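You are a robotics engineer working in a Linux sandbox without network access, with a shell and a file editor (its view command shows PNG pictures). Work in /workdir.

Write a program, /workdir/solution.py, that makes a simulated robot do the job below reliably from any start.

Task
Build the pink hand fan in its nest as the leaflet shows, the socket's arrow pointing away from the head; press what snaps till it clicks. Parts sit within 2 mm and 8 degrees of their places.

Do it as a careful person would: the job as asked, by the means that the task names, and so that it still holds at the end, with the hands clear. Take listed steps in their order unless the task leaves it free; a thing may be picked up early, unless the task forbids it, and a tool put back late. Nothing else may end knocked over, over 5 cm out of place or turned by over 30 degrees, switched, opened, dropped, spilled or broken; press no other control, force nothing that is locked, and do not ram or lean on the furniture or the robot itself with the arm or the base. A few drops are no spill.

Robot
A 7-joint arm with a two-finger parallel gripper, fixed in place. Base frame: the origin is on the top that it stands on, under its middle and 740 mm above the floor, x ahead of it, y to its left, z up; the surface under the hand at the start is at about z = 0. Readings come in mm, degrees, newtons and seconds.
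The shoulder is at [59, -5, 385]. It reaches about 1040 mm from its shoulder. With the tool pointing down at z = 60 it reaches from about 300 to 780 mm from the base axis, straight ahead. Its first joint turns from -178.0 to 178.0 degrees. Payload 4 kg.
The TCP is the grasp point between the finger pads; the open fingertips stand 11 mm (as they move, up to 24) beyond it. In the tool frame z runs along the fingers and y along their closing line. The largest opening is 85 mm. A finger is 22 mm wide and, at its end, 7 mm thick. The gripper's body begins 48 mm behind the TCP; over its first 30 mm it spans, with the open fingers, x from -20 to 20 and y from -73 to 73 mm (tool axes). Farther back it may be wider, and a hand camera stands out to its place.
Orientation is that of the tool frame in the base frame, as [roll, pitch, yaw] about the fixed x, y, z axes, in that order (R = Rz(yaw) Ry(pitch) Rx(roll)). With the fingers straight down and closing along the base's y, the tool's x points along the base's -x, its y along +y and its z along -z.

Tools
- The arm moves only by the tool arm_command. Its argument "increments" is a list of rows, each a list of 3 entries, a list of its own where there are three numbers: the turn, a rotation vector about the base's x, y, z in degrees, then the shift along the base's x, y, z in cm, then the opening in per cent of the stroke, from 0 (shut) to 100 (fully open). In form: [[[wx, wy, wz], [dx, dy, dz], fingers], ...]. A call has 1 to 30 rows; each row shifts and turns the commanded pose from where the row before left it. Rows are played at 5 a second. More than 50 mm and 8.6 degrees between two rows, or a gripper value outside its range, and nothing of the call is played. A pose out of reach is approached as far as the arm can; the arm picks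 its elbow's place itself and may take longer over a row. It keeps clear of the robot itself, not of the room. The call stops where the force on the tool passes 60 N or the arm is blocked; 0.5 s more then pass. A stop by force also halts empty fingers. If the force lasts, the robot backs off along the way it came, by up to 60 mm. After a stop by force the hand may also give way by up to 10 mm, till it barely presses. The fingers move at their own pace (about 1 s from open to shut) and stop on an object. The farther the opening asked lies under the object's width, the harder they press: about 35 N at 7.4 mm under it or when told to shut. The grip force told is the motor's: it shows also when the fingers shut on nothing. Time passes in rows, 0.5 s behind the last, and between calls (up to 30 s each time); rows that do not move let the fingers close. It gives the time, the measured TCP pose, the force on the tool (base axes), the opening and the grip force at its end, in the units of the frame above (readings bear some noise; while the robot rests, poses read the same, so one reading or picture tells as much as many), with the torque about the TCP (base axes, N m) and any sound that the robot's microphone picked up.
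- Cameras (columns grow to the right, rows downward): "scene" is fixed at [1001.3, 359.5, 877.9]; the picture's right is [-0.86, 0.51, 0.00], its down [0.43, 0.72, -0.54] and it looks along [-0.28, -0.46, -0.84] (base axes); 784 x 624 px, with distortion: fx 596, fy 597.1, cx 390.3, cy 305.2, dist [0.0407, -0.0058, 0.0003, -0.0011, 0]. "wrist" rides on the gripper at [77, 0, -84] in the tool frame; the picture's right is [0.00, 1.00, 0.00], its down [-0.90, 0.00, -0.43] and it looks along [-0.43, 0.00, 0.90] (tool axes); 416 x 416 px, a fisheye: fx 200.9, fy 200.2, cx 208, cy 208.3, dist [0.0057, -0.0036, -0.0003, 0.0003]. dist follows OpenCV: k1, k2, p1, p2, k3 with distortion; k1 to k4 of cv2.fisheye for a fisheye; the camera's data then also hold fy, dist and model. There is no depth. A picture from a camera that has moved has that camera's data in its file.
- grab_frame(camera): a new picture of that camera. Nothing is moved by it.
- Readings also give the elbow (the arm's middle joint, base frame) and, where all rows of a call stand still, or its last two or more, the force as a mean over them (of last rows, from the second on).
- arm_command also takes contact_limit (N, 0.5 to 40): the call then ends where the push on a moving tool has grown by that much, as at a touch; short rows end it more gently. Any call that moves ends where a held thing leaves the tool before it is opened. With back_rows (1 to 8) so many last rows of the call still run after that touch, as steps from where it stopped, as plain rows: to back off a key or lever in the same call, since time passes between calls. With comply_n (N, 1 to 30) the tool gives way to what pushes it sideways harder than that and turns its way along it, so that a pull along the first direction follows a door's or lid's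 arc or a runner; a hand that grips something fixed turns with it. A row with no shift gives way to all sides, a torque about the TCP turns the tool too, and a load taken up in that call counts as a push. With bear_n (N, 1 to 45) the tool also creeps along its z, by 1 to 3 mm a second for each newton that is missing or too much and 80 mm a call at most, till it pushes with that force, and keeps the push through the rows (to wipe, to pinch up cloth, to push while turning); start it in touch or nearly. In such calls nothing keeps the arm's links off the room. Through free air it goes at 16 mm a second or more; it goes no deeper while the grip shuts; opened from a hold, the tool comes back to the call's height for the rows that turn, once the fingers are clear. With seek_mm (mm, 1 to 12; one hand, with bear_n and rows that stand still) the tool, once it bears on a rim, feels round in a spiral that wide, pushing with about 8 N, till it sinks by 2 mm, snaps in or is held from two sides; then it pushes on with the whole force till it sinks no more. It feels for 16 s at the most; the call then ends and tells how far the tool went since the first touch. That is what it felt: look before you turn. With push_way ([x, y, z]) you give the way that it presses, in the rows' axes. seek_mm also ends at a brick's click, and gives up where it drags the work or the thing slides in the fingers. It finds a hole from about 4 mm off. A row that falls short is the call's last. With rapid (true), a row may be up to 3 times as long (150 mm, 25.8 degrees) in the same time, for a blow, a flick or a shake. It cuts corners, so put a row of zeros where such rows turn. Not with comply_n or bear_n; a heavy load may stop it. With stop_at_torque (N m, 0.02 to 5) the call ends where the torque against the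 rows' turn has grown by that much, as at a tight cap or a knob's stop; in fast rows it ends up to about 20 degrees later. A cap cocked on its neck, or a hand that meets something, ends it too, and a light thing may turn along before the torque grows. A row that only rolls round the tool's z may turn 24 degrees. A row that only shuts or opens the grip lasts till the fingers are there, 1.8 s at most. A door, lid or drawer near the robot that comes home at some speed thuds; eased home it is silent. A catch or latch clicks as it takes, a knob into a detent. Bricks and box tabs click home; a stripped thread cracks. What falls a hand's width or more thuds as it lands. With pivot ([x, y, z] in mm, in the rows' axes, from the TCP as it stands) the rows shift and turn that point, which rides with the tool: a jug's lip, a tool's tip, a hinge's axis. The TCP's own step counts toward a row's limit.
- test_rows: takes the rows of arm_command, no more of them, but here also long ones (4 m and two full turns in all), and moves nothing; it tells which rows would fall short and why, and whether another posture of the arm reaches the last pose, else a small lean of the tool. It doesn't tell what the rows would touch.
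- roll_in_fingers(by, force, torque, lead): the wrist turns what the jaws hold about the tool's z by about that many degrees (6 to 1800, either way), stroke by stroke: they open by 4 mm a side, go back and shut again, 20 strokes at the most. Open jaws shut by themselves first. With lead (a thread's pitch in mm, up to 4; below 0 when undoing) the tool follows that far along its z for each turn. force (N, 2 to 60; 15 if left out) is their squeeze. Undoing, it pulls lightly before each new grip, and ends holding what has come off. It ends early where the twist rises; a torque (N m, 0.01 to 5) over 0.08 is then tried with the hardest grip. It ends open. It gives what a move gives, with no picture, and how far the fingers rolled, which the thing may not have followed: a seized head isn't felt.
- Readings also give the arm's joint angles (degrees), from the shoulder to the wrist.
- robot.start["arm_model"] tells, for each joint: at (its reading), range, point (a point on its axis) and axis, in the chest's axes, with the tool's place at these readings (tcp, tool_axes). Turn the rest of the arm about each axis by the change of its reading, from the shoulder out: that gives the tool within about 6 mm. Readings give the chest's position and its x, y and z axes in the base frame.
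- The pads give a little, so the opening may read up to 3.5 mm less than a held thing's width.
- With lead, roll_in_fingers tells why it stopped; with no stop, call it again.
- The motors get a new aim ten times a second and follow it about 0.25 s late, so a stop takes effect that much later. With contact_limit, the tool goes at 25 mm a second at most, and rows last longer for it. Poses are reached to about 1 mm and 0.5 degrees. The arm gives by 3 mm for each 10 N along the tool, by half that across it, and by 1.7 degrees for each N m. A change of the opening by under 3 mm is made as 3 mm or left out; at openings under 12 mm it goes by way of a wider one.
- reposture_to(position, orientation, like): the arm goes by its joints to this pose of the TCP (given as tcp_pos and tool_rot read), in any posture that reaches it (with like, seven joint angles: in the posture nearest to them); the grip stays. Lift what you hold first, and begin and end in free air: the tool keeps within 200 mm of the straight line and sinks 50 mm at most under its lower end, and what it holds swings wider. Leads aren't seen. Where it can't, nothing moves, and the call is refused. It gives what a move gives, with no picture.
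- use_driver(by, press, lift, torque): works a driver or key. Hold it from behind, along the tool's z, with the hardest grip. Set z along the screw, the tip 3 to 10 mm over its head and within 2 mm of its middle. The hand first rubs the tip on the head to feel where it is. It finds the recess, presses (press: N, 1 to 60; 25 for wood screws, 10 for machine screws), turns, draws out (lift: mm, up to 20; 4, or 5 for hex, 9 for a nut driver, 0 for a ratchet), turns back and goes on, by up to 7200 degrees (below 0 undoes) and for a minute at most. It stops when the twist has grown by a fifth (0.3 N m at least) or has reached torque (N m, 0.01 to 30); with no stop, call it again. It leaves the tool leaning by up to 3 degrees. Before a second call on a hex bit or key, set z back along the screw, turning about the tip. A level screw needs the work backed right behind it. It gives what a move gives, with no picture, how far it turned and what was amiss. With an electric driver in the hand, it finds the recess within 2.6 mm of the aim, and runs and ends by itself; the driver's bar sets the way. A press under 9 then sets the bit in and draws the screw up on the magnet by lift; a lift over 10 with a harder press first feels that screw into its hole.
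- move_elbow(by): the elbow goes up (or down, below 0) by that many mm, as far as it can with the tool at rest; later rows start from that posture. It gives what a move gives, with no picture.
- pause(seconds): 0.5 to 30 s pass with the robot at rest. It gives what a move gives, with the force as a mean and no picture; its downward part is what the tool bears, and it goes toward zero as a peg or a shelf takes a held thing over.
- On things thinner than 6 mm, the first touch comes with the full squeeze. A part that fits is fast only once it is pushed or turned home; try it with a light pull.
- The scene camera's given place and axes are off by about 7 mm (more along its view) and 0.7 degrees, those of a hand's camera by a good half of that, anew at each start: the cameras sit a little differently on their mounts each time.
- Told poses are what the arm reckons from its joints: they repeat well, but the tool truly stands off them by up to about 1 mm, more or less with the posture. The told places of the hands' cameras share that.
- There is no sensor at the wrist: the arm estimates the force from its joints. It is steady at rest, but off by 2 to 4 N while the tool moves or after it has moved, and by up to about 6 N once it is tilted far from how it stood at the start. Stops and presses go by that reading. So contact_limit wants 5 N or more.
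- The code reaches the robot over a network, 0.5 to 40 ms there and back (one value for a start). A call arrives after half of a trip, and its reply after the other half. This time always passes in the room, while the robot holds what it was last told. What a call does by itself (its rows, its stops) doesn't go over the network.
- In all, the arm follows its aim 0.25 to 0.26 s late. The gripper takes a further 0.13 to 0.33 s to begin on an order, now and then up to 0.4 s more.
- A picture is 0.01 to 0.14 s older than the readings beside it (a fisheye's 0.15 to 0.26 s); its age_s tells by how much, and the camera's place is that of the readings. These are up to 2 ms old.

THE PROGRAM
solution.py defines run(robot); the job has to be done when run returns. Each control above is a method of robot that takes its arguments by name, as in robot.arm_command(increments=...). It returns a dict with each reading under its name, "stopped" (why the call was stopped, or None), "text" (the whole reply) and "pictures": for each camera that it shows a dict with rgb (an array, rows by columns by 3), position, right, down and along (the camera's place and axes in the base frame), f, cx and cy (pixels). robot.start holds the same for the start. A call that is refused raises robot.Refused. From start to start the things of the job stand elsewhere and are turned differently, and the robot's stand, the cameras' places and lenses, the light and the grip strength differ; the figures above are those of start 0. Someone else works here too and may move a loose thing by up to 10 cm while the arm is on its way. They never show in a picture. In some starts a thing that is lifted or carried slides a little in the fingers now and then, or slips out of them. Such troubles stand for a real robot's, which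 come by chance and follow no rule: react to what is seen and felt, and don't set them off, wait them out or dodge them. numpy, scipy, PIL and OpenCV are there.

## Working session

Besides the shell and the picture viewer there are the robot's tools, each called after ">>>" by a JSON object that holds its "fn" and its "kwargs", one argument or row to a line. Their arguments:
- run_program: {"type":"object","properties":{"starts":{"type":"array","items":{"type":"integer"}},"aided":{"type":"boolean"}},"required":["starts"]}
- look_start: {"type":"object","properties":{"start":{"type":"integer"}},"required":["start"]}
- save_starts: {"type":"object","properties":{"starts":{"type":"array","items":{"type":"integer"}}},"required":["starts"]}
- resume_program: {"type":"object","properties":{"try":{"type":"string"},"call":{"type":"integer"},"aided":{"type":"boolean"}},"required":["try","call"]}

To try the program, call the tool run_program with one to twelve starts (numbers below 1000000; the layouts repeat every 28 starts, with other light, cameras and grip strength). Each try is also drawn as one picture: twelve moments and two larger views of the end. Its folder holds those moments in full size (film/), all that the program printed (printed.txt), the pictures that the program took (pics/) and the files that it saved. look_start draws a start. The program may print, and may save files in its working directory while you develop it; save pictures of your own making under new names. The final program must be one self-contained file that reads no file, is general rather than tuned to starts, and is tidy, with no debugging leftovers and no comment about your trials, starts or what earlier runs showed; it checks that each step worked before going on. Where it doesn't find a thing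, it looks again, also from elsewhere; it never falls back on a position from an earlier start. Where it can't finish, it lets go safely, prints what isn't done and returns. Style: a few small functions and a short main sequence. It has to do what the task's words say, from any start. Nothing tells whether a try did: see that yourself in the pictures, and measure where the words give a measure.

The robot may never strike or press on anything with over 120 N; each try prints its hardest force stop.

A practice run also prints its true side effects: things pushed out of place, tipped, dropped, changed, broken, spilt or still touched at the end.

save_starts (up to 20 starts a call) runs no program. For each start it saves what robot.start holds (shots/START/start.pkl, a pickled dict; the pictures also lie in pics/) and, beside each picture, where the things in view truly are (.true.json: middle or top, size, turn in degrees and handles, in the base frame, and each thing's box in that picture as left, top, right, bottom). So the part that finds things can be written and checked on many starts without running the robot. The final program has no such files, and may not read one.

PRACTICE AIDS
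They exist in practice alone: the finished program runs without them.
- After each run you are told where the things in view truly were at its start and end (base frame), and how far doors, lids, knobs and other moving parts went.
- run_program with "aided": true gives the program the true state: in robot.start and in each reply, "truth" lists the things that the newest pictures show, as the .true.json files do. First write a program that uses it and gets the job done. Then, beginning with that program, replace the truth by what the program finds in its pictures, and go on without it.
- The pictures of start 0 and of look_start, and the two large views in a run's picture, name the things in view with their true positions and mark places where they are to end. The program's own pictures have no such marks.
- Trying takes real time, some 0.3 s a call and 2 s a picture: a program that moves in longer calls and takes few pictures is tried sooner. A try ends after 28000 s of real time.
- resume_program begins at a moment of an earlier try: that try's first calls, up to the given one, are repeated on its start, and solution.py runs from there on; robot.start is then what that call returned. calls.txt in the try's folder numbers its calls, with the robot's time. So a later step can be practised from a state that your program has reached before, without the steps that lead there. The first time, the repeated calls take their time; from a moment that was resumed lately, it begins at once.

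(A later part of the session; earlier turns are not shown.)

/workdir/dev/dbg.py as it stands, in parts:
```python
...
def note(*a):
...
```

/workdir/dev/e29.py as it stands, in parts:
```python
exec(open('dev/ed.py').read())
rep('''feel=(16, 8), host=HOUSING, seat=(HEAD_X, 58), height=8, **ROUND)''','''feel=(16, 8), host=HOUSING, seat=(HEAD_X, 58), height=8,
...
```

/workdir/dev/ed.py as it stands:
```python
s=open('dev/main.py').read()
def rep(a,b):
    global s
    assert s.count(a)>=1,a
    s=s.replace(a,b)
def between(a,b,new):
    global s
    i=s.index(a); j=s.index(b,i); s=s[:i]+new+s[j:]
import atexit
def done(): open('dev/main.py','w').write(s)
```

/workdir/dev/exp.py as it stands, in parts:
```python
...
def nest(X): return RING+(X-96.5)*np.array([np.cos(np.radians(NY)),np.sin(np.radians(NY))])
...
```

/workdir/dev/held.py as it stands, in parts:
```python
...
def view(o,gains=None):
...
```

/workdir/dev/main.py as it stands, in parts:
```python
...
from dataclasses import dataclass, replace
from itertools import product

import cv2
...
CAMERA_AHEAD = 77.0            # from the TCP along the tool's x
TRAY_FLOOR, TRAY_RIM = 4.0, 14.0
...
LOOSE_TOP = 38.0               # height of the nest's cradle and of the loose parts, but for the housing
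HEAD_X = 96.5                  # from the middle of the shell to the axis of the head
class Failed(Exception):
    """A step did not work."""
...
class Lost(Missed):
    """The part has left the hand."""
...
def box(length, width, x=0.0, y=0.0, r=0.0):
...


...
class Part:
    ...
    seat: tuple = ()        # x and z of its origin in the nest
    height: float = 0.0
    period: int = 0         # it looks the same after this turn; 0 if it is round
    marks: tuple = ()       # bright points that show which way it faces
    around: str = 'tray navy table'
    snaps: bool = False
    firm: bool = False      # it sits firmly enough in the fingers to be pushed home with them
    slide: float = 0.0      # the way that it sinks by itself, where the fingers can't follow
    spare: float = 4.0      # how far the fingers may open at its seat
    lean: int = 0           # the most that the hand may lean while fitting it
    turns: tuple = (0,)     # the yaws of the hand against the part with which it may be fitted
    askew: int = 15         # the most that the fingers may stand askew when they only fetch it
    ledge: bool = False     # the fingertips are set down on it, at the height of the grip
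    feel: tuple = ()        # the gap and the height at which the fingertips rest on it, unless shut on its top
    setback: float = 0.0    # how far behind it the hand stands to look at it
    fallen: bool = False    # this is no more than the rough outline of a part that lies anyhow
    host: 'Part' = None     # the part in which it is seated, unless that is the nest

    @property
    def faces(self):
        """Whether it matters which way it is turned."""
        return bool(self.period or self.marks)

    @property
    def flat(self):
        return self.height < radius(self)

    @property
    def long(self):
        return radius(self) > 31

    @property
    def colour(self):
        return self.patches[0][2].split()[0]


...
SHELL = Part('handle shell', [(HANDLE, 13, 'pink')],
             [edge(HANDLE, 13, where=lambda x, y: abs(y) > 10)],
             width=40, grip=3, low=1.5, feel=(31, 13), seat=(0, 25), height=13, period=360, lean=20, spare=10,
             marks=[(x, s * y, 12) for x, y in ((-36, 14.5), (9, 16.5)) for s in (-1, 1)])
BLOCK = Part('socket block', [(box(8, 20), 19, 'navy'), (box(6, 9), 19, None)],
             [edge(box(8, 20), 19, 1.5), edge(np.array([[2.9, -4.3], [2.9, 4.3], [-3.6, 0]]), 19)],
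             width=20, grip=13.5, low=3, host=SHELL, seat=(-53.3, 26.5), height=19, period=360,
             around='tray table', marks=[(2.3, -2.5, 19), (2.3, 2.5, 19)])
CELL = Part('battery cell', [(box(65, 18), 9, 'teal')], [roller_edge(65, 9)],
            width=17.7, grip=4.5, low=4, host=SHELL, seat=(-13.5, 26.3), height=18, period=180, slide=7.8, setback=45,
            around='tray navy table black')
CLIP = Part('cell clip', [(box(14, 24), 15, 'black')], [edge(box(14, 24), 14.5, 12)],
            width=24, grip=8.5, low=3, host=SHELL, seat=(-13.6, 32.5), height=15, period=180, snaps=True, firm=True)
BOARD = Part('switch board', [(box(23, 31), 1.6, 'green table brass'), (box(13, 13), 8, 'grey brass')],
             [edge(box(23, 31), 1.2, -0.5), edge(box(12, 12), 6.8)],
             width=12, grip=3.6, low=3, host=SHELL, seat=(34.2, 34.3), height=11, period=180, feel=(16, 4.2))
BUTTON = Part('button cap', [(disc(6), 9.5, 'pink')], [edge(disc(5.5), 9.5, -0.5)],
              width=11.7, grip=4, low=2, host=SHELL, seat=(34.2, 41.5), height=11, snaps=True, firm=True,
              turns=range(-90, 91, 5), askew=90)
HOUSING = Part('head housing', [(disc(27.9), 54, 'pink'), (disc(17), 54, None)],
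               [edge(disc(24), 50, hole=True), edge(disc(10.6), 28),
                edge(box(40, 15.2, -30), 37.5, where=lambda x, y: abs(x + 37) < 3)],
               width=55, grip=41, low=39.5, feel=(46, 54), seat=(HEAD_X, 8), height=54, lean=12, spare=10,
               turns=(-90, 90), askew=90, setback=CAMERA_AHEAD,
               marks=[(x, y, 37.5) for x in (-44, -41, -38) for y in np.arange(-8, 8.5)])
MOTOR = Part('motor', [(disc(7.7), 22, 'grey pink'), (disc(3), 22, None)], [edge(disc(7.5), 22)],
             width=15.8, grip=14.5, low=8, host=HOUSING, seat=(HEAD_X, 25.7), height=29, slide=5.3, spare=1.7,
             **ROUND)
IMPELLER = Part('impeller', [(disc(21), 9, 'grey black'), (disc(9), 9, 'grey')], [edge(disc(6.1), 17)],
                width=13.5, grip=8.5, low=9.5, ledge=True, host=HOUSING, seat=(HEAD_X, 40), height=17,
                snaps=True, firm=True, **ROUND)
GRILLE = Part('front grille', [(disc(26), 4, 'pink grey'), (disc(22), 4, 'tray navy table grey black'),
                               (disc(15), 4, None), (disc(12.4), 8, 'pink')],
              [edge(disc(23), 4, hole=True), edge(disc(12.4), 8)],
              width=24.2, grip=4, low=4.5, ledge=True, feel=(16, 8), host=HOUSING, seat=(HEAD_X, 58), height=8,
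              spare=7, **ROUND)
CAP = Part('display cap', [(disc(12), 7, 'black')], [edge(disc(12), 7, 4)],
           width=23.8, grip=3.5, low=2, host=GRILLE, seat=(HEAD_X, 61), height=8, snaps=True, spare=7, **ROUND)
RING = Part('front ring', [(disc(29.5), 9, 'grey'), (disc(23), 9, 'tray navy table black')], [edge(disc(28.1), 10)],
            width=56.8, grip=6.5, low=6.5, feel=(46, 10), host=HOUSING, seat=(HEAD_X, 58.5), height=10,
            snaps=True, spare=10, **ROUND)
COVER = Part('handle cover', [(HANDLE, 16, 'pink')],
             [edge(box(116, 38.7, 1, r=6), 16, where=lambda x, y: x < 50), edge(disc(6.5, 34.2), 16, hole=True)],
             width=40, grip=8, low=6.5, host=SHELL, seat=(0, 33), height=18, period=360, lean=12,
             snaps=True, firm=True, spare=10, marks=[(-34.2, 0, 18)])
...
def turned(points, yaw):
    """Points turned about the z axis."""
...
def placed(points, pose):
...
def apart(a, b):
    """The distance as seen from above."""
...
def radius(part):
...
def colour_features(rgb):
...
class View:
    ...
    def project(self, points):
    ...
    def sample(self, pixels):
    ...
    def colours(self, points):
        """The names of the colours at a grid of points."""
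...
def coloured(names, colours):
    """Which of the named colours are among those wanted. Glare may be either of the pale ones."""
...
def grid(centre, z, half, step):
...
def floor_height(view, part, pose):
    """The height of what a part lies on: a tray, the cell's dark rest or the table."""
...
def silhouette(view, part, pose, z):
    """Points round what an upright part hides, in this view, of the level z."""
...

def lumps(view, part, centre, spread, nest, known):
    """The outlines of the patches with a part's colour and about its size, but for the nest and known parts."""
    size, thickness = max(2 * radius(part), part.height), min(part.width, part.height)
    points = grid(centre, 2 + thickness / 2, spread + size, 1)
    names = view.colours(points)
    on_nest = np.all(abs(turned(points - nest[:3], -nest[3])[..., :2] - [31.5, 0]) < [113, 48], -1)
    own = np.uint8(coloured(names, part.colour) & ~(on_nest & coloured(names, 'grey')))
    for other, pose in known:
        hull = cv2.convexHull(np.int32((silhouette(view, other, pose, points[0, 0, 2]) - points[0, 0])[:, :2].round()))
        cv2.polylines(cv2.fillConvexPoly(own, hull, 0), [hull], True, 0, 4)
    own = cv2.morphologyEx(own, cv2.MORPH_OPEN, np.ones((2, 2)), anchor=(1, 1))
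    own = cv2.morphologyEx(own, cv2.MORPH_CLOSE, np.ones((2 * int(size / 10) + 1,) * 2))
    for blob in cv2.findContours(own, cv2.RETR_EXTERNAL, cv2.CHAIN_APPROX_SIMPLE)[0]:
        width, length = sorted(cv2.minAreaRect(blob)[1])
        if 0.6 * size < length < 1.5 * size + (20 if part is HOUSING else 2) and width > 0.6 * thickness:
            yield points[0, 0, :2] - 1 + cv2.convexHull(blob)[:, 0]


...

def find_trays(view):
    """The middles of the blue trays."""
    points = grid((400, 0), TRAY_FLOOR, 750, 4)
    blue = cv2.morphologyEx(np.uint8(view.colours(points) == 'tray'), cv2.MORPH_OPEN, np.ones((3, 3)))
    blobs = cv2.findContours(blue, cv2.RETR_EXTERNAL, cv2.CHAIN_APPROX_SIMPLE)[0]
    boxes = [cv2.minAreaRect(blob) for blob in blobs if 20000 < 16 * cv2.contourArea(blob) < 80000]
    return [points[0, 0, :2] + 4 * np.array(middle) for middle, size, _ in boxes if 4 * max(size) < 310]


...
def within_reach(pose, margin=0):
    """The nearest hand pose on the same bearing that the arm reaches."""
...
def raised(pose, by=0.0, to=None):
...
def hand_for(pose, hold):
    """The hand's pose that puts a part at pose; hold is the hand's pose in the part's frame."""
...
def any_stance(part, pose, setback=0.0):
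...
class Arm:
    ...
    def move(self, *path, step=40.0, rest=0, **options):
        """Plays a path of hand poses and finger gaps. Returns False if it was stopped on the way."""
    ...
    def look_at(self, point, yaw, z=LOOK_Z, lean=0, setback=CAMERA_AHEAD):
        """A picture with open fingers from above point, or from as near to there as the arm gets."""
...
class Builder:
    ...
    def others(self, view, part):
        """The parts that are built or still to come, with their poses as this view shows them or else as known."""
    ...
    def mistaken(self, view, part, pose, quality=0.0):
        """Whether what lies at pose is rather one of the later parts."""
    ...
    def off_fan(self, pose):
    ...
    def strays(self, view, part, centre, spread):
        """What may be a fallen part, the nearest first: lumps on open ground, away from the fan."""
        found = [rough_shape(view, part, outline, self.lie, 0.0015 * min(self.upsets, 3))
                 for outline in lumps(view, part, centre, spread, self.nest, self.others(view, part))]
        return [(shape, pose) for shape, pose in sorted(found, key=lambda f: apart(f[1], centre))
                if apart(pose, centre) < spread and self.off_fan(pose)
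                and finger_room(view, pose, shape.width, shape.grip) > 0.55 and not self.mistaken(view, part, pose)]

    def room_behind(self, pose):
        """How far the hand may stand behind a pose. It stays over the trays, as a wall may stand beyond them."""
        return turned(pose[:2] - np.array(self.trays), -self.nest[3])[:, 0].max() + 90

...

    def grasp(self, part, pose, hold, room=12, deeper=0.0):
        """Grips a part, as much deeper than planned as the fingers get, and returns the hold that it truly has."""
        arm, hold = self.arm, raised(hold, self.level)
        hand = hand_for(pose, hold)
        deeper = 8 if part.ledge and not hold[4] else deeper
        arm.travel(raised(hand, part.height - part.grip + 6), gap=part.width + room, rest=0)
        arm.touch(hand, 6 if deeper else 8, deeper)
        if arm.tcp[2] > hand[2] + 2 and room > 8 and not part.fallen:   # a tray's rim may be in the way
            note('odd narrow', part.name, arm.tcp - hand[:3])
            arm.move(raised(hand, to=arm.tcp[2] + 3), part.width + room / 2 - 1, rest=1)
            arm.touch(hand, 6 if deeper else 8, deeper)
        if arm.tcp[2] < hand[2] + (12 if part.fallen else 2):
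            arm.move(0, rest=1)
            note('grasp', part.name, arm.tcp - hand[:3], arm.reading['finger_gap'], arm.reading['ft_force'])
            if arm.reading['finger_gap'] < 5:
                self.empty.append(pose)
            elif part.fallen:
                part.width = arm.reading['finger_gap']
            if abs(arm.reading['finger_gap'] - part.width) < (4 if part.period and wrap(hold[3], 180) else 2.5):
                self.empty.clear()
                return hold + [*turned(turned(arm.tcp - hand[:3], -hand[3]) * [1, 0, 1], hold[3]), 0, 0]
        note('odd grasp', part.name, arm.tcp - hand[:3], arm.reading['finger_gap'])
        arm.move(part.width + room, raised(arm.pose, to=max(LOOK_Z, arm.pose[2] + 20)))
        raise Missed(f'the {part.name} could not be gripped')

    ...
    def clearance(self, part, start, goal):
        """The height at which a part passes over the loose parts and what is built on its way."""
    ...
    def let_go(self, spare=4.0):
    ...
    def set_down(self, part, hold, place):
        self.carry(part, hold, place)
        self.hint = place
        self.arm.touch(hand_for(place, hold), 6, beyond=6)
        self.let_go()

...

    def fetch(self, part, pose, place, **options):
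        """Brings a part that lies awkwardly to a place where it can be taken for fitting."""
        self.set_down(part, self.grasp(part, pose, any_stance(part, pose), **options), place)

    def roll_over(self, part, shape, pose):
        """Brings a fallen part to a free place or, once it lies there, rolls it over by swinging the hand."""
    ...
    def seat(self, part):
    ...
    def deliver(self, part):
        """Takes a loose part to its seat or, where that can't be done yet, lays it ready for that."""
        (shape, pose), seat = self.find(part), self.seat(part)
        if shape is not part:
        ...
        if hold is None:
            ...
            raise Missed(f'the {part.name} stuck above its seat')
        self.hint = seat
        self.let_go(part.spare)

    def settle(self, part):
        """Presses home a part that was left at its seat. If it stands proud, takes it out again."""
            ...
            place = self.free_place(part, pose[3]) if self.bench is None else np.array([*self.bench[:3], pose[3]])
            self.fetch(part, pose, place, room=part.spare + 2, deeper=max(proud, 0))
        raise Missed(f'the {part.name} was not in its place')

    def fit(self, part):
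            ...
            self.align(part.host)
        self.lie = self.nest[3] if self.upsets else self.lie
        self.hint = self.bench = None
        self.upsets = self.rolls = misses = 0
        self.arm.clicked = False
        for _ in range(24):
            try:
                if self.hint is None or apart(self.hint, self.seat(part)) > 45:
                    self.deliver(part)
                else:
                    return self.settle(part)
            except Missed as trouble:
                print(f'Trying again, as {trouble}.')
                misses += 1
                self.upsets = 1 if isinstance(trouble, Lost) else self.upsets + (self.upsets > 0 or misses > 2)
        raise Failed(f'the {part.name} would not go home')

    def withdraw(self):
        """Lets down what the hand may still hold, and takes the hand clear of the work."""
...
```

View /workdir/dev/o.png

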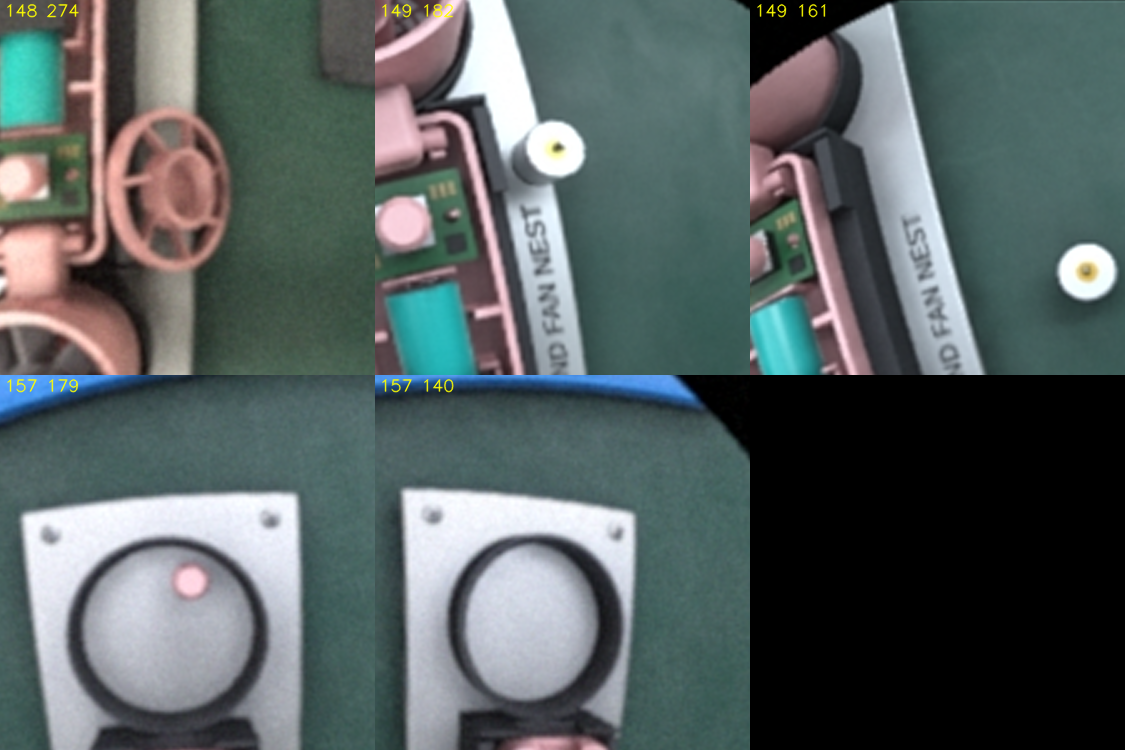

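```bash
cd /workdir && cp dev/main.py dev/main_v8a.py && cat > dev/e30.py <<'E'
exec(open('dev/ed.py').read())
between('''def lumps(view, part, centre, spread, nest, known):''','''def find_trays(view):''','''def outlines(mask, part, points):
    """The outlines of the patches of a mask over a grid of points that have about the size of a part."""
    mask = cv2.morphologyEx(mask, cv2.MORPH_OPEN, np.ones((2, 2)), anchor=(1, 1))
    mask = cv2.morphologyEx(mask, cv2.MORPH_CLOSE, np.ones((2 * int(part.size / 10) + 1,) * 2))
    for blob in cv2.findContours(mask, cv2.RETR_EXTERNAL, cv2.CHAIN_APPROX_SIMPLE)[0]:
        width, length = sorted(cv2.minAreaRect(blob)[1])
        if 0.6 * part.size < length < 1.5 * part.size + (20 if part is HOUSING else 2) and width > 0.6 * part.thickness:
            yield points[0, 0, :2] - 1 + cv2.convexHull(blob)[:, 0]


def lumps(view, part, centre, spread, nest, known):
    """The outlines of the patches with a part's colour and about its size, but for the nest and known parts."""
    points = grid(centre, 2 + part.thickness / 2, spread + part.size, 1)
    names = view.colours(points)
    on_nest = np.all(abs(turned(points - nest[:3], -nest[3])[..., :2] - [31.5, 0]) < [113, 48], -1)
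    own = np.uint8(coloured(names, part.colour) & ~(on_nest & coloured(names, 'grey')))
    for other, pose in known:
        hull = cv2.convexHull(np.int32((silhouette(view, other, pose, points[0, 0, 2]) - points[0, 0])[:, :2].round()))
        cv2.polylines(cv2.fillConvexPoly(own, hull, 0), [hull], True, 0, 4)
    return outlines(own, part, points)


def changed(old, new, points):
    """At which points of a grid two views from the same place differ by more than a shift of a millimetre."""
    was, now = (colour_features(cv2.blur(view.sample(view.project(points)), (3, 3))) for view in (old, new))
    return np.linalg.norm(now - now.clip(cv2.erode(was, None), cv2.dilate(was, None)), axis=-1) > 0.07


def newcomers(pairs, part, nest):
    """The height at which pairs of views agree best on what has changed round the nest, and its outlines there."""
    options = []
    for z in range(5, 75, 3):
        points = grid(placed([31.5, 0, 0], nest), z, 135, 1)
        near = abs(turned(points - nest[:3], -nest[3])[..., 1]) < 45 + min(part.size, 35)
        one, other = (changed(old, new, points) & near for old, new in pairs)
        options.append(((one & other).sum() / ((one | other).sum() + 1), z, np.uint8(one & other), points))
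    _, z, mask, points = max(options, key=lambda option: option[0])
    return z, sorted(outlines(mask, part, points), key=lambda outline: -cv2.contourArea(np.float32(outline)))


def footprints(pose, width, gaps):
    """Points under both fingers, at those distances from the sides of a part."""
    return placed(list(product((-13, -6, 0, 6, 13), np.outer((-1, 1), width / 2 + np.array(gaps)).ravel(), [8])), pose)


def finger_room(view, part, pose, width):
    """How much of the ground under both fingers is bare, with no tray's rim in their way, from 0 to 1."""
    names = view.colours(footprints(pose, width, (4, 9, 15))[None])
    shares = np.mean(names == 'table'), np.mean(names == 'tray')
    return sum(shares) if part.thickness / 2 - 10 > TRAY_RIM else max(shares)


def rough_shape(part, outline, room, liked, liking):
    """A box round an outline and its pose, turned near the liked yaw so that the fingers have room at its sides."""
    options, area = [], cv2.contourArea(np.float32(outline))
    for yaw, aside in product(liked + np.arange(-90, 90, 7.5), (0, -4, 4, -8, 8)):
        own = turned(outline, -yaw)
        length, width = np.ptp(own, axis=0)
        pose = np.array([*turned((own.min(0) + own.max(0)) / 2 + [aside, 0], yaw), 0, yaw])
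        narrow = np.clip(np.log(length / width), -0.6, 0.6) * (-1 if part.flat and not part.period else 1)
        cost = 0.01 * abs(aside) + liking * abs(yaw - liked) + 0.4 * length * width / area + (width > 72)
        options.append((room(pose, width) + 0.25 * narrow - cost, length, width, pose))
    _, length, width, pose = max(options, key=lambda option: option[0])
    grip = max(part.thickness / 2 - 10, 1.5)
    return replace(part, patches=[(box(length, width), part.thickness, part.colour)], width=width, grip=grip, low=grip,
                   height=max(length, part.height), period=180, askew=15, ledge=False, setback=CAMERA_AHEAD,
                   fallen=True), pose


''')
rep('''    @property
    def long(self):''','''    @property
    def size(self):
        return max(2 * radius(self), self.height)

    @property
    def thickness(self):
        return min(self.width, self.height)

    @property
    def long(self):''')
rep("from itertools import product\n","from functools import partial\nfrom itertools import product\n")
between('''        found = [rough_shape(view, part, outline''','''    def room_behind(''','''        room, found = partial(finger_room, view, part), []
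        for outline in lumps(view, part, centre, spread, self.nest, self.others(view, part)):
            shape, pose = rough_shape(part, outline, room, self.lie, 0.0015 * min(self.upsets, 3))
            if (apart(pose, centre) < spread and self.off_fan(pose) and room(pose, shape.width) > 0.55
                    and not self.mistaken(view, part, pose)):
                found.append((shape, raised(pose, floor_height(view, shape, pose))))
        return sorted(found, key=lambda f: apart(f[1], centre))

    def relief(self, points):
        """The height of the nest, or of what is built in it, under points."""
        x, y = turned(points[:, :2] - self.nest[:2], -self.nest[3]).T
        r, cradle = np.hypot(x - HEAD_X, y), (abs(x) < 65) & (abs(y) < 27)
        return np.select([(r < 28) & (HOUSING in self.built), cradle & (abs(x) > 33),
                          cradle & (abs(y) < 20) & (SHELL in self.built), cradle, abs(r - 30) < 2,
                          (abs(x - 31.5) < 110) & (abs(y) < 45)], [62, LOOSE_TOP, LOOSE_TOP, 25, 19.5, 8])

    def nest_views(self):
        return [self.arm.look_at(placed([x, 0, 0], self.nest), self.nest[3], 130) for x in (10, 90)]

    def on_nest(self, part, before):
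        """The rough shape and the pose of a part that has come to lie on the nest since those views, or None."""
        z, found = newcomers(list(zip(before, self.nest_views())), part, self.nest)
        found = [outline for outline in found if self.relief(outline).any()]
        note('odd nest', part.name, z, *[turned(o.mean(0) - self.nest[:2], -self.nest[3]) for o in found])
        if not found:
            return None

        def lowest(pose, width):
            return max(z - 8, self.relief(footprints(pose, width, (0, 4, 8, 11))).max() + 1.5)

        shape, pose = rough_shape(part, found[0], lambda *place: -lowest(*place) / 12, self.lie,
                                  0.0015 * min(self.upsets, 3))
        pose[2] = max(z - part.size / 2, 0)
        shape.grip = shape.low = lowest(pose, shape.width) - pose[2]
        shape.height, shape.room = 75 - pose[2], 7
        note('odd lies', turned(pose - self.nest, -self.nest[3]), 2 * shape.patches[0][0].max(0), shape.grip + pose[2])
        return shape, pose

''')
rep('''    spare: float = 4.0 ''','''    room: float = 12.0      # how much wider than it the fingers come down on it
    spare: float = 4.0 ''')
rep('''hold, room=12, deeper=0.0):''','''hold, deeper=0.0):''')
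rep('''        arm, hold = self.arm, raised(hold, self.level)
''','''        arm, hold, room = self.arm, raised(hold, self.level), part.room
''')
rep('''    def fetch(self, part, pose, place, **options):''','''    def fetch(self, part, pose, place, deeper=0.0):''')
rep('''any_stance(part, pose), **options), place)''','''any_stance(part, pose), deeper), place)''')
rep('''self.fetch(part, pose, place, room=part.spare + 2, deeper=max(proud, 0))''','''self.fetch(replace(part, room=part.spare + 2), pose, place, max(proud, 0))''')
rep('''6, beyond=6)
''','''6, beyond=36 if part.fallen else 6)
''')
rep('''        """Takes a loose part to its seat or, where that can't be done yet, lays it ready for that."""''','''        """Takes a loose part to its seat and returns True or, where that can't be done yet, lays it ready."""''')
rep('''        self.hint = seat
        self.let_go(part.spare)
''','''        self.let_go(part.spare)
        return True
''')
between('''        self.lie = self.nest[3] if self.upsets else self.lie''','''        raise Failed(f'the {part.name} would''','''        self.lie = self.nest[3] if self.upsets else self.lie
        self.hint = self.bench = None
        self.upsets = self.rolls = misses = 0
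        self.arm.clicked = missed = False
        before = self.nest_views()
        for _ in range(24):
            try:
                fallen, missed = missed and self.on_nest(part, before), False
                if fallen and apart(fallen[1], self.seat(part)) > 5:
                    self.roll_over(part, *fallen)
                elif fallen or self.deliver(part):
                    return self.settle(part)
            except Missed as trouble:
                print(f'Trying again, as {trouble}.')
                misses, missed = misses + 1, True
                self.upsets = 1 if isinstance(trouble, Lost) else self.upsets + (self.upsets > 0 or misses > 2)
''')
done()
E
python3 dev/e30.py; cat > dev/x14.py <<'E'

_carry=Builder.carry; _DONE=set(); _RNG=[]
_NAMES={SHELL:'ribbed handle shell',BLOCK:'charging socket block',CELL:'fan battery cell',CLIP:'cell clip',BOARD:'switch board',BUTTON:'button cap',HOUSING:'head housing',MOTOR:'small motor',IMPELLER:'loose impeller',GRILLE:'front grille',CAP:'display cap',RING:'front ring',COVER:'handle cover'}
def _truth(b,name):
    for l in b.robot.log[::-1]:
        if l[0]!='note':
            t=l[3].get('truth') or []; t=t['things'] if isinstance(t,dict) else t
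            for x in t:
                if x['name']==name: return np.r_[np.round(turned(np.array(x['centre'])-b.nest[:3],-b.nest[3])),x['tilt']]
def carry(b,part,hold,place):
    """lets go of each listed part once, moving, on the last stretch before its seat"""
    if not _RNG: _RNG.append(np.random.default_rng(int(abs(b.robot.start['tcp_pos'][0])*10)+_SEED))
    rng=_RNG[0]; arm=b.arm
    if part in _PARTS and part not in _DONE and apart(place,b.seat(part))<1 and rng.random()<_SHARE:
        _DONE.add(part)
        hand=hand_for(place,hold); top=max(b.clearance(part,arm.tip,hand)+hold[2],arm.pose[2]+15)
        arm.move(raised(arm.pose,12),raised(arm.pose,to=top),step=15)
        u=(hand-arm.pose)[:2]; u/=np.linalg.norm(u); d=rng.uniform(*_RANGE)
        p=raised(hand,to=top); p[:2]-=u*(d+28); q=p.copy(); q[:2]+=u*50
        arm.move(within_reach(p),step=25); arm.move(part.width+8,within_reach(q),step=12,rest=6); arm.gap=0
        note('odd dropped',part.name,d)
        b.hint=np.array([*arm.tip,arm.pose[3]-hold[3]])
        raise Lost('x')
    return _carry(b,part,hold,place)
Builder.carry=carry
_on=Builder.on_nest
def on_nest(b,part,before):
    r=_on(b,part,before); note('odd truth',part.name,_truth(b,_NAMES[part])); return r
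Builder.on_nest=on_nest
_print=print
def print(*a,**k):
    if not str(a[0]).startswith('Trying'): _print(*[str(x)[:50] for x in a],**k)
    else: note('odd miss',a[0][17:])
E
(cat dev/main.py dev/dbg.py dev/x14.py; echo "_SEED=1; _SHARE=0.6; _RANGE=(5,55); _PARTS=[CELL,BUTTON,MOTOR,GRILLE,CAP,RING]") > solution.py; python3 -c "exec(open('solution.py').read())"
```

```text
(no output)
```

>>> {"fn": "run_program", "kwargs": {
  "starts": [148,149,157,146,150,144,152,155],
  "aided": true
}}

```text
start 148: the program ran to its end; ended at 471 s after 239 calls; force stops 0; side effects: none; picture: runs/057_start148/film.png
truly, at the start (base frame, mm): ribbed handle shell middle [682.0, -317.0, 11.0], turned 89.0 degrees; charging socket block middle [680.0, -427.0, 14.0], turned 89.0 degrees; fan battery cell middle [533.0, -40.0, 9.0], turned 78.0 degrees; switch board middle [614.0, -271.0, 10.0], turned 89.0 degrees; head housing middle [747.0, 159.0, 31.0], turned 96.0 degrees; small motor middle [752.0, 255.0, 19.0], turned 96.0 degrees; front grille middle [619.0, 133.0, 8.0], turned 96.0 degrees; cell clip middle [613.0, -341.0, 11.0], turned 89.0 degrees; button cap middle [612.0, -411.0, 10.0], turned 89.0 degrees; loose impeller middle [689.0, 235.0, 12.0], turned 96.0 degrees; display cap middle [683.0, 142.0, 8.0], turned 96.0 degrees; front ring middle [607.0, 222.0, 9.0], turned 96.0 degrees; handle cover middle [548.0, -340.0, 13.0], turned 89.0 degrees; hand fan leaflet middle [375.0, -55.0, 133.0], turned 88.0 degrees; boxed wrist strap middle [334.0, 246.0, 14.0], turned 90.0 degrees; head parts tray middle [679.0, 185.0, 7.0], turned 96.0 degrees
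truly, at the end (base frame, mm): ribbed handle shell middle [665.0, -113.0, 32.0], turned 90.0 degrees; charging socket block middle [666.0, -167.0, 37.0], turned 91.0 degrees; fan battery cell middle [665.0, -127.0, 36.0], turned 89.0 degrees; switch board middle [664.0, -79.0, 40.0], turned 90.0 degrees; head housing middle [747.0, 159.0, 31.0], turned 96.0 degrees; small motor middle [752.0, 255.0, 19.0], turned 96.0 degrees; front grille middle [619.0, 133.0, 8.0], turned 96.0 degrees; cell clip middle [665.0, -127.0, 40.0], turned 90.0 degrees; button cap middle [675.0, -79.0, 44.0], turned 1.0 degrees; loose impeller middle [689.0, 235.0, 12.0], turned 96.0 degrees; display cap middle [683.0, 142.0, 8.0], turned 96.0 degrees; front ring middle [607.0, 222.0, 9.0], turned 96.0 degrees; handle cover middle [548.0, -340.0, 13.0], turned 89.0 degrees; handle parts tray middle [616.0, -341.0, 7.0], turned 89.0 degrees; hand fan leaflet middle [375.0, -55.0, 133.0], turned 88.0 degrees
Not done, as the button cap was not found. Still t

start 149: the program ran to its end; ended at 861 s after 454 calls; force stops 0; side effects: none; picture: runs/057_start149/film.png
truly, at the start (base frame, mm): ribbed handle shell middle [653.0, 274.0, 11.0], turned 136.0 degrees; charging socket block middle [732.0, 198.0, 14.0], turned 136.0 degrees; fan battery cell middle [334.0, 320.0, 9.0], turned 122.0 degrees; switch board middle [573.0, 256.0, 10.0], turned 136.0 degrees; head housing middle [405.0, 642.0, 31.0], turned 122.0 degrees; small motor middle [368.0, 730.0, 19.0], turned 122.0 degrees; front grille middle [302.0, 562.0, 8.0], turned 122.0 degrees; cell clip middle [624.0, 208.0, 11.0], turned 136.0 degrees; button cap middle [674.0, 160.0, 10.0],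 turned 136.0 degrees; loose impeller middle [319.0, 684.0, 12.0], turned 122.0 degrees; display cap middle [356.0, 598.0, 8.0], turned 122.0 degrees; front ring middle [251.0, 636.0, 9.0], turned 122.0 degrees; handle cover middle [579.0, 161.0, 13.0], turned 136.0 degrees; handle parts tray middle [626.0, 210.0, 7.0], turned 136.0 degrees; hand fan leaflet middle [213.0, 193.0, 133.0], turned 132.0 degrees; head parts tray middle [333.0, 635.0, 7.0], turned 122.0 degrees
truly, at the end (base frame, mm): ribbed handle shell middle [480.0, 390.0, 32.0], turned 135.0 degrees; head housing middle [418.0, 451.0, 35.0], turned 136.0 degrees; front grille middle [411.0, 457.0, 62.0], turned 136.0 degrees; button cap middle [456.0, 415.0, 47.0], turned 135.0 degrees; loose impeller middle [411.0, 457.0, 49.0], turned 135.0 degrees; display cap middle [411.0, 457.0, 65.0], turned -87.0 degrees; front ring middle [412.0, 457.0, 63.0], turned 55.0 degrees; handle cover middle [480.0, 390.0, 42.0], turned 135.0 degrees; handle parts tray middle [626.0, 210.0, 7.0], turned 136.0 degrees; hand fan leaflet middle [213.0, 193.0, 133.0], turned 132.0 degrees; head parts tray middle [333.0, 635.0, 7.0], turned 122.0 degrees
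The fan is built.

start 157: the program ran to its end; ended at 1050 s after 565 calls; force stops 0; side effects: none; picture: runs/057_start157/film.png
truly, at the start (base frame, mm): ribbed handle shell middle [722.0, -367.0, 11.0], turned 88.0 degrees; charging socket block middle [718.0, -477.0, 14.0], turned 88.0 degrees; fan battery cell middle [578.0, -142.0, 9.0], turned 69.0 degrees; switch board middle [656.0, -319.0, 10.0], turned 88.0 degrees; head housing middle [762.0, 103.0, 31.0], turned 98.0 degrees; small motor middle [763.0, 198.0, 19.0], turned 98.0 degrees; front grille middle [635.0, 71.0, 8.0], turned 98.0 degrees; cell clip middle [653.0, -389.0, 11.0], turned 88.0 degrees; button cap middle [650.0, -459.0, 10.0], turned 88.0 degrees; loose impeller middle [700.0, 176.0, 12.0], turned 98.0 degrees; display cap middle [699.0, 83.0, 8.0], turned 98.0 degrees; front ring middle [619.0, 160.0, 9.0], turned 98.0 degrees; handle cover middle [588.0, -386.0, 13.0], turned 88.0 degrees; boxed wrist strap middle [384.0, 196.0, 14.0], turned 90.0 degrees; boxed wrist strap middle [386.0, 247.0, 14.0], turned 89.0 degrees; head parts tray middle [693.0, 125.0, 7.0], turned 98.0 degrees
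truly, at the end (base frame, mm): ribbed handle shell middle [715.0, -163.0, 32.0], turned 90.0 degrees; head housing middle [715.0, -76.0, 35.0], turned 89.0 degrees; front grille middle [715.0, -66.0, 62.0], turned -160.0 degrees; button cap middle [714.0, -129.0, 47.0], turned 93.0 degrees; loose impeller middle [715.0, -66.0, 49.0], turned 88.0 degrees; display cap middle [715.0, -66.0, 65.0], turned -147.0 degrees; front ring middle [715.0, -66.0, 63.0], turned -114.0 degrees; handle cover middle [715.0, -163.0, 42.0], turned 90.0 degrees; handle parts tray middle [656.0, -389.0, 7.0], turned 88.0 degrees; hand fan leaflet middle [386.0, -88.0, 133.0], turned 87.0 degrees; head parts tray middle [683.0, 147.0, 7.0], turned 93.0 degrees
The fan is built.

start 146: the program ran to its end; ended at 606 s after 342 calls; force stops 0; side effects: none; picture: runs/057_start146/film.png
truly, at the start (base frame, mm): ribbed handle shell middle [680.0, -223.0, 11.0], turned 90.0 degrees; charging socket block middle [680.0, -333.0, 14.0], turned 90.0 degrees; fan battery cell middle [562.0, -43.0, 12.0], turned 90.0 degrees; switch board middle [612.0, -178.0, 10.0], turned 90.0 degrees; head housing middle [724.0, 277.0, 31.0], turned 112.0 degrees; small motor middle [703.0, 370.0, 19.0], turned 112.0 degrees; front grille middle [608.0, 217.0, 8.0], turned 112.0 degrees; cell clip middle [612.0, -248.0, 11.0], turned 90.0 degrees; button cap middle [612.0, -318.0, 10.0], turned 90.0 degrees; loose impeller middle [647.0, 334.0, 12.0], turned 112.0 degrees; display cap middle [667.0, 243.0, 8.0], turned 112.0 degrees; front ring middle [572.0, 300.0, 9.0], turned 112.0 degrees; handle cover middle [547.0, -248.0, 13.0], turned 90.0 degrees; boxed wrist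 strap middle [334.0, 346.0, 14.0], turned 90.0 degrees; boxed wrist strap middle [336.0, 397.0, 14.0], turned 89.0 degrees; boxed wrist strap middle [336.0, 449.0, 14.0], turned 88.0 degrees
truly, at the end (base frame, mm): ribbed handle shell middle [665.0, -13.0, 32.0], turned 90.0 degrees; head housing middle [665.0, 73.0, 35.0], turned 89.0 degrees; front grille middle [666.0, 83.0, 62.0], turned 90.0 degrees; button cap middle [665.0, 21.0, 47.0], turned -89.0 degrees; loose impeller middle [665.0, 83.0, 49.0], turned 90.0 degrees; display cap middle [666.0, 83.0, 65.0], turned 68.0 degrees; front ring middle [665.0, 83.0, 63.0], turned 113.0 degrees; handle cover middle [665.0, -13.0, 42.0], turned 90.0 degrees; handle parts tray middle [615.0, -248.0, 7.0], turned 90.0 degrees; hand fan leaflet middle [344.0, -73.0, 133.0], turned 87.0 degrees; head parts tray middle [651.0, 283.0, 7.0], turned 112.0 degrees
The fan is built.

start 150: the program ran to its end; ended at 741 s after 393 calls; force stops 0; side effects: none; picture: runs/057_start150/film.png
truly, at the start (base frame, mm): ribbed handle shell middle [633.0, -228.0, 11.0], turned 89.0 degrees; charging socket block middle [631.0, -338.0, 14.0], turned 89.0 degrees; fan battery cell middle [465.0, -28.0, 9.0], turned 83.0 degrees; switch board middle [566.0, -182.0, 10.0], turned 89.0 degrees; head housing middle [684.0, 220.0, 31.0], turned 76.0 degrees; small motor middle [721.0, 308.0, 19.0], turned 76.0 degrees; front grille middle [555.0, 239.0, 8.0], turned 76.0 degrees; cell clip middle [564.0, -252.0, 11.0], turned 89.0 degrees; button cap middle [563.0, -322.0, 10.0], turned 89.0 degrees; loose impeller middle [655.0, 311.0, 12.0], turned 76.0 degrees; display cap middle [618.0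, 226.0, 8.0], turned 76.0 degrees; front ring middle [573.0, 327.0, 9.0], turned 76.0 degrees; handle cover middle [499.0, -250.0, 13.0], turned 89.0 degrees; hand fan leaflet middle [304.0, 24.0, 133.0], turned 84.0 degrees; head parts tray middle [629.0, 267.0, 7.0], turned 76.0 degrees; handle parts tray middle [567.0, -252.0, 7.0], turned 89.0 degrees
truly, at the end (base frame, mm): ribbed handle shell middle [615.0, -13.0, 32.0], turned 90.0 degrees; charging socket block middle [615.0, -66.0, 37.0], turned 90.0 degrees; fan battery cell middle [616.0, -27.0, 36.0], turned 90.0 degrees; switch board middle [616.0, 22.0, 40.0], turned 88.0 degrees; head housing middle [616.0, 74.0, 35.0], turned 90.0 degrees; front grille middle [616.0, 83.0, 62.0], turned -86.0 degrees; cell clip middle [615.0, -26.0, 40.0], turned 90.0 degrees; button cap middle [616.0, 22.0, 47.0], turned -85.0 degrees; loose impeller middle [616.0, 83.0, 49.0], turned 91.0 degrees; display cap middle [620.0, 147.0, 4.0], turned 80.0 degrees; front ring middle [572.0, 328.0, 9.0], turned 76.0 degrees; handle cover middle [499.0, -250.0, 13.0], turned 89.0 degrees; handle parts tray middle [567.0, -252.0, 7.0], turned 89.0 degrees; head parts tray middle [627.0, 268.0, 7.0], turned 76.0 degrees; hand fan leaflet middle [304.0, 24.0, 133.0], turned 84.0 degrees
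Not done, as the display cap was not found. Still

start 144: the program ran to its end; ended at 437 s after 237 calls; force stops 0; side effects: none; picture: runs/057_start144/film.png
truly, at the start (base frame, mm): ribbed handle shell middle [703.0, -137.0, 11.0], turned -173.0 degrees; charging socket block middle [812.0, -123.0, 14.0], turned -173.0 degrees; fan battery cell middle [463.0, -392.0, 9.0], turned 160.0 degrees; switch board middle [667.0, -210.0, 10.0], turned -173.0 degrees; head housing middle [228.0, -192.0, 31.0], turned -156.0 degrees; small motor middle [135.0, -216.0, 19.0], turned -156.0 degrees; front grille middle [291.0, -306.0, 8.0], turned -156.0 degrees; cell clip middle [736.0, -201.0, 11.0], turned -173.0 degrees; button cap middle [806.0, -192.0, 10.0], turned -173.0 degrees; loose impeller middle [173.0, -270.0, 12.0], turned -156.0 degrees; display cap middle [263.0, -247.0, 8.0], turned -156.0 degrees; front ring middle [210.0, -345.0, 9.0], turned -156.0 degrees; handle cover middle [744.0, -266.0, 13.0], turned -173.0 degrees; handle parts tray middle [736.0, -198.0, 7.0], turned -173.0 degrees
truly, at the end (base frame, mm): ribbed handle shell middle [514.0, -235.0, 32.0], turned -180.0 degrees; charging socket block middle [567.0, -236.0, 37.0], turned 180.0 degrees; fan battery cell middle [528.0, -235.0, 36.0], turned -179.0 degrees; switch board middle [478.0, -236.0, 40.0], turned -180.0 degrees; head housing middle [228.0, -192.0, 31.0], turned -156.0 degrees; small motor middle [135.0, -216.0, 19.0], turned -156.0 degrees; front grille middle [291.0, -306.0, 8.0], turned -156.0 degrees; cell clip middle [527.0, -235.0, 40.0], turned -180.0 degrees; button cap middle [489.0, -233.0, 44.0], turned -171.0 degrees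; loose impeller middle [173.0, -270.0, 12.0], turned -156.0 degrees; display cap middle [263.0, -247.0, 8.0], turned -156.0 degrees; front ring middle [210.0, -345.0, 9.0], turned -156.0 degrees; handle cover middle [744.0, -266.0, 13.0], turned -173.0 degrees; head parts tray middle [224.0, -264.0, 7.0], turned -156.0 degrees; hand fan leaflet middle [452.0, -531.0, 133.0], turned 179.0 degrees
Not done, as the button cap was not found. Still t

start 152: the program ran to its end; ended at 901 s after 460 calls; force stops 0; side effects: none; picture: runs/057_start152/film.png
truly, at the start (base frame, mm): ribbed handle shell middle [738.0, -272.0, 11.0], turned 83.0 degrees; charging socket block middle [726.0, -381.0, 14.0], turned 83.0 degrees; fan battery cell middle [564.0, -44.0, 9.0], turned 73.0 degrees; switch board middle [676.0, -219.0, 10.0], turned 83.0 degrees; head housing middle [771.0, 242.0, 31.0], turned 99.0 degrees; small motor middle [770.0, 338.0, 19.0], turned 99.0 degrees; front grille middle [644.0, 208.0, 8.0], turned 99.0 degrees; cell clip middle [668.0, -289.0, 11.0], turned 83.0 degrees; button cap middle [660.0, -358.0, 10.0], turned 83.0 degrees; loose impeller middle [708.0, 314.0, 12.0], turned 99.0 degrees; display cap middle [708.0, 221.0, 8.0], turned 99.0 degrees; front ring middle [627.0, 297.0, 9.0], turned 99.0 degrees; handle cover middle [603.0, -281.0, 13.0], turned 83.0 degrees; hand fan leaflet middle [414.0, -61.0, 133.0], turned 86.0 degrees
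truly, at the end (base frame, mm): ribbed handle shell middle [715.0, -63.0, 32.0], turned 90.0 degrees; head housing middle [715.0, 24.0, 35.0], turned 90.0 degrees; front grille middle [714.0, 33.0, 62.0], turned 96.0 degrees; button cap middle [715.0, -29.0, 47.0], turned -142.0 degrees; loose impeller middle [714.0, 34.0, 49.0], turned 96.0 degrees; display cap middle [714.0, 33.0, 65.0], turned -116.0 degrees; front ring middle [715.0, 34.0, 63.0], turned 99.0 degrees; handle cover middle [715.0, -63.0, 42.0], turned 90.0 degrees; handle parts tray middle [671.0, -289.0, 7.0], turned 83.0 degrees; hand fan leaflet middle [414.0, -61.0, 133.0], turned 86.0 degrees; head parts tray middle [701.0, 264.0, 7.0], turned 99.0 degrees
The fan is built.

start 155: the program ran to its end; ended at 1113 s after 559 calls; force stops 0; side effects: none; picture: runs/057_start155/film.png
truly, at the start (base frame, mm): ribbed handle shell middle [708.0, -319.0, 11.0], turned 86.0 degrees; charging socket block middle [701.0, -428.0, 14.0], turned 86.0 degrees; fan battery cell middle [520.0, -33.0, 9.0], turned 77.0 degrees; switch board middle [644.0, -269.0, 10.0], turned 86.0 degrees; head housing middle [772.0, 187.0, 31.0], turned 108.0 degrees; small motor middle [756.0, 281.0, 19.0], turned 108.0 degrees; front grille middle [653.0, 134.0, 8.0], turned 108.0 degrees; cell clip middle [639.0, -339.0, 11.0], turned 86.0 degrees; button cap middle [634.0, -409.0, 10.0], turned 86.0 degrees; loose impeller middle [699.0, 249.0, 12.0], turned 108.0 degrees; display cap middle [714.0, 156.0, 8.0], turned 108.0 degrees; front ring middle [621.0, 218.0, 9.0], turned 108.0 degrees; handle cover middle [574.0, -334.0, 13.0], turned 86.0 degrees; boxed wrist strap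 middle [336.0, 297.0, 14.0], turned 89.0 degrees; boxed wrist strap middle [336.0, 349.0, 14.0], turned 88.0 degrees; boxed wrist strap middle [334.0, 246.0, 14.0], turned 90.0 degrees
truly, at the end (base frame, mm): ribbed handle shell middle [666.0, -113.0, 32.0], turned 90.0 degrees; head housing middle [665.0, -26.0, 35.0], turned 90.0 degrees; front grille middle [666.0, -16.0, 62.0], turned -63.0 degrees; button cap middle [666.0, -79.0, 47.0], turned -15.0 degrees; loose impeller middle [665.0, -16.0, 49.0], turned 104.0 degrees; display cap middle [666.0, -16.0, 65.0], turned -60.0 degrees; front ring middle [665.0, -16.0, 63.0], turned -73.0 degrees; handle cover middle [666.0, -113.0, 42.0], turned 90.0 degrees; handle parts tray middle [642.0, -339.0, 7.0], turned 86.0 degrees; hand fan leaflet middle [376.0, -17.0, 133.0], turned 87.0 degrees; head parts tray middle [702.0, 199.0, 7.0], turned 109.0 degrees
The fan is built.
```

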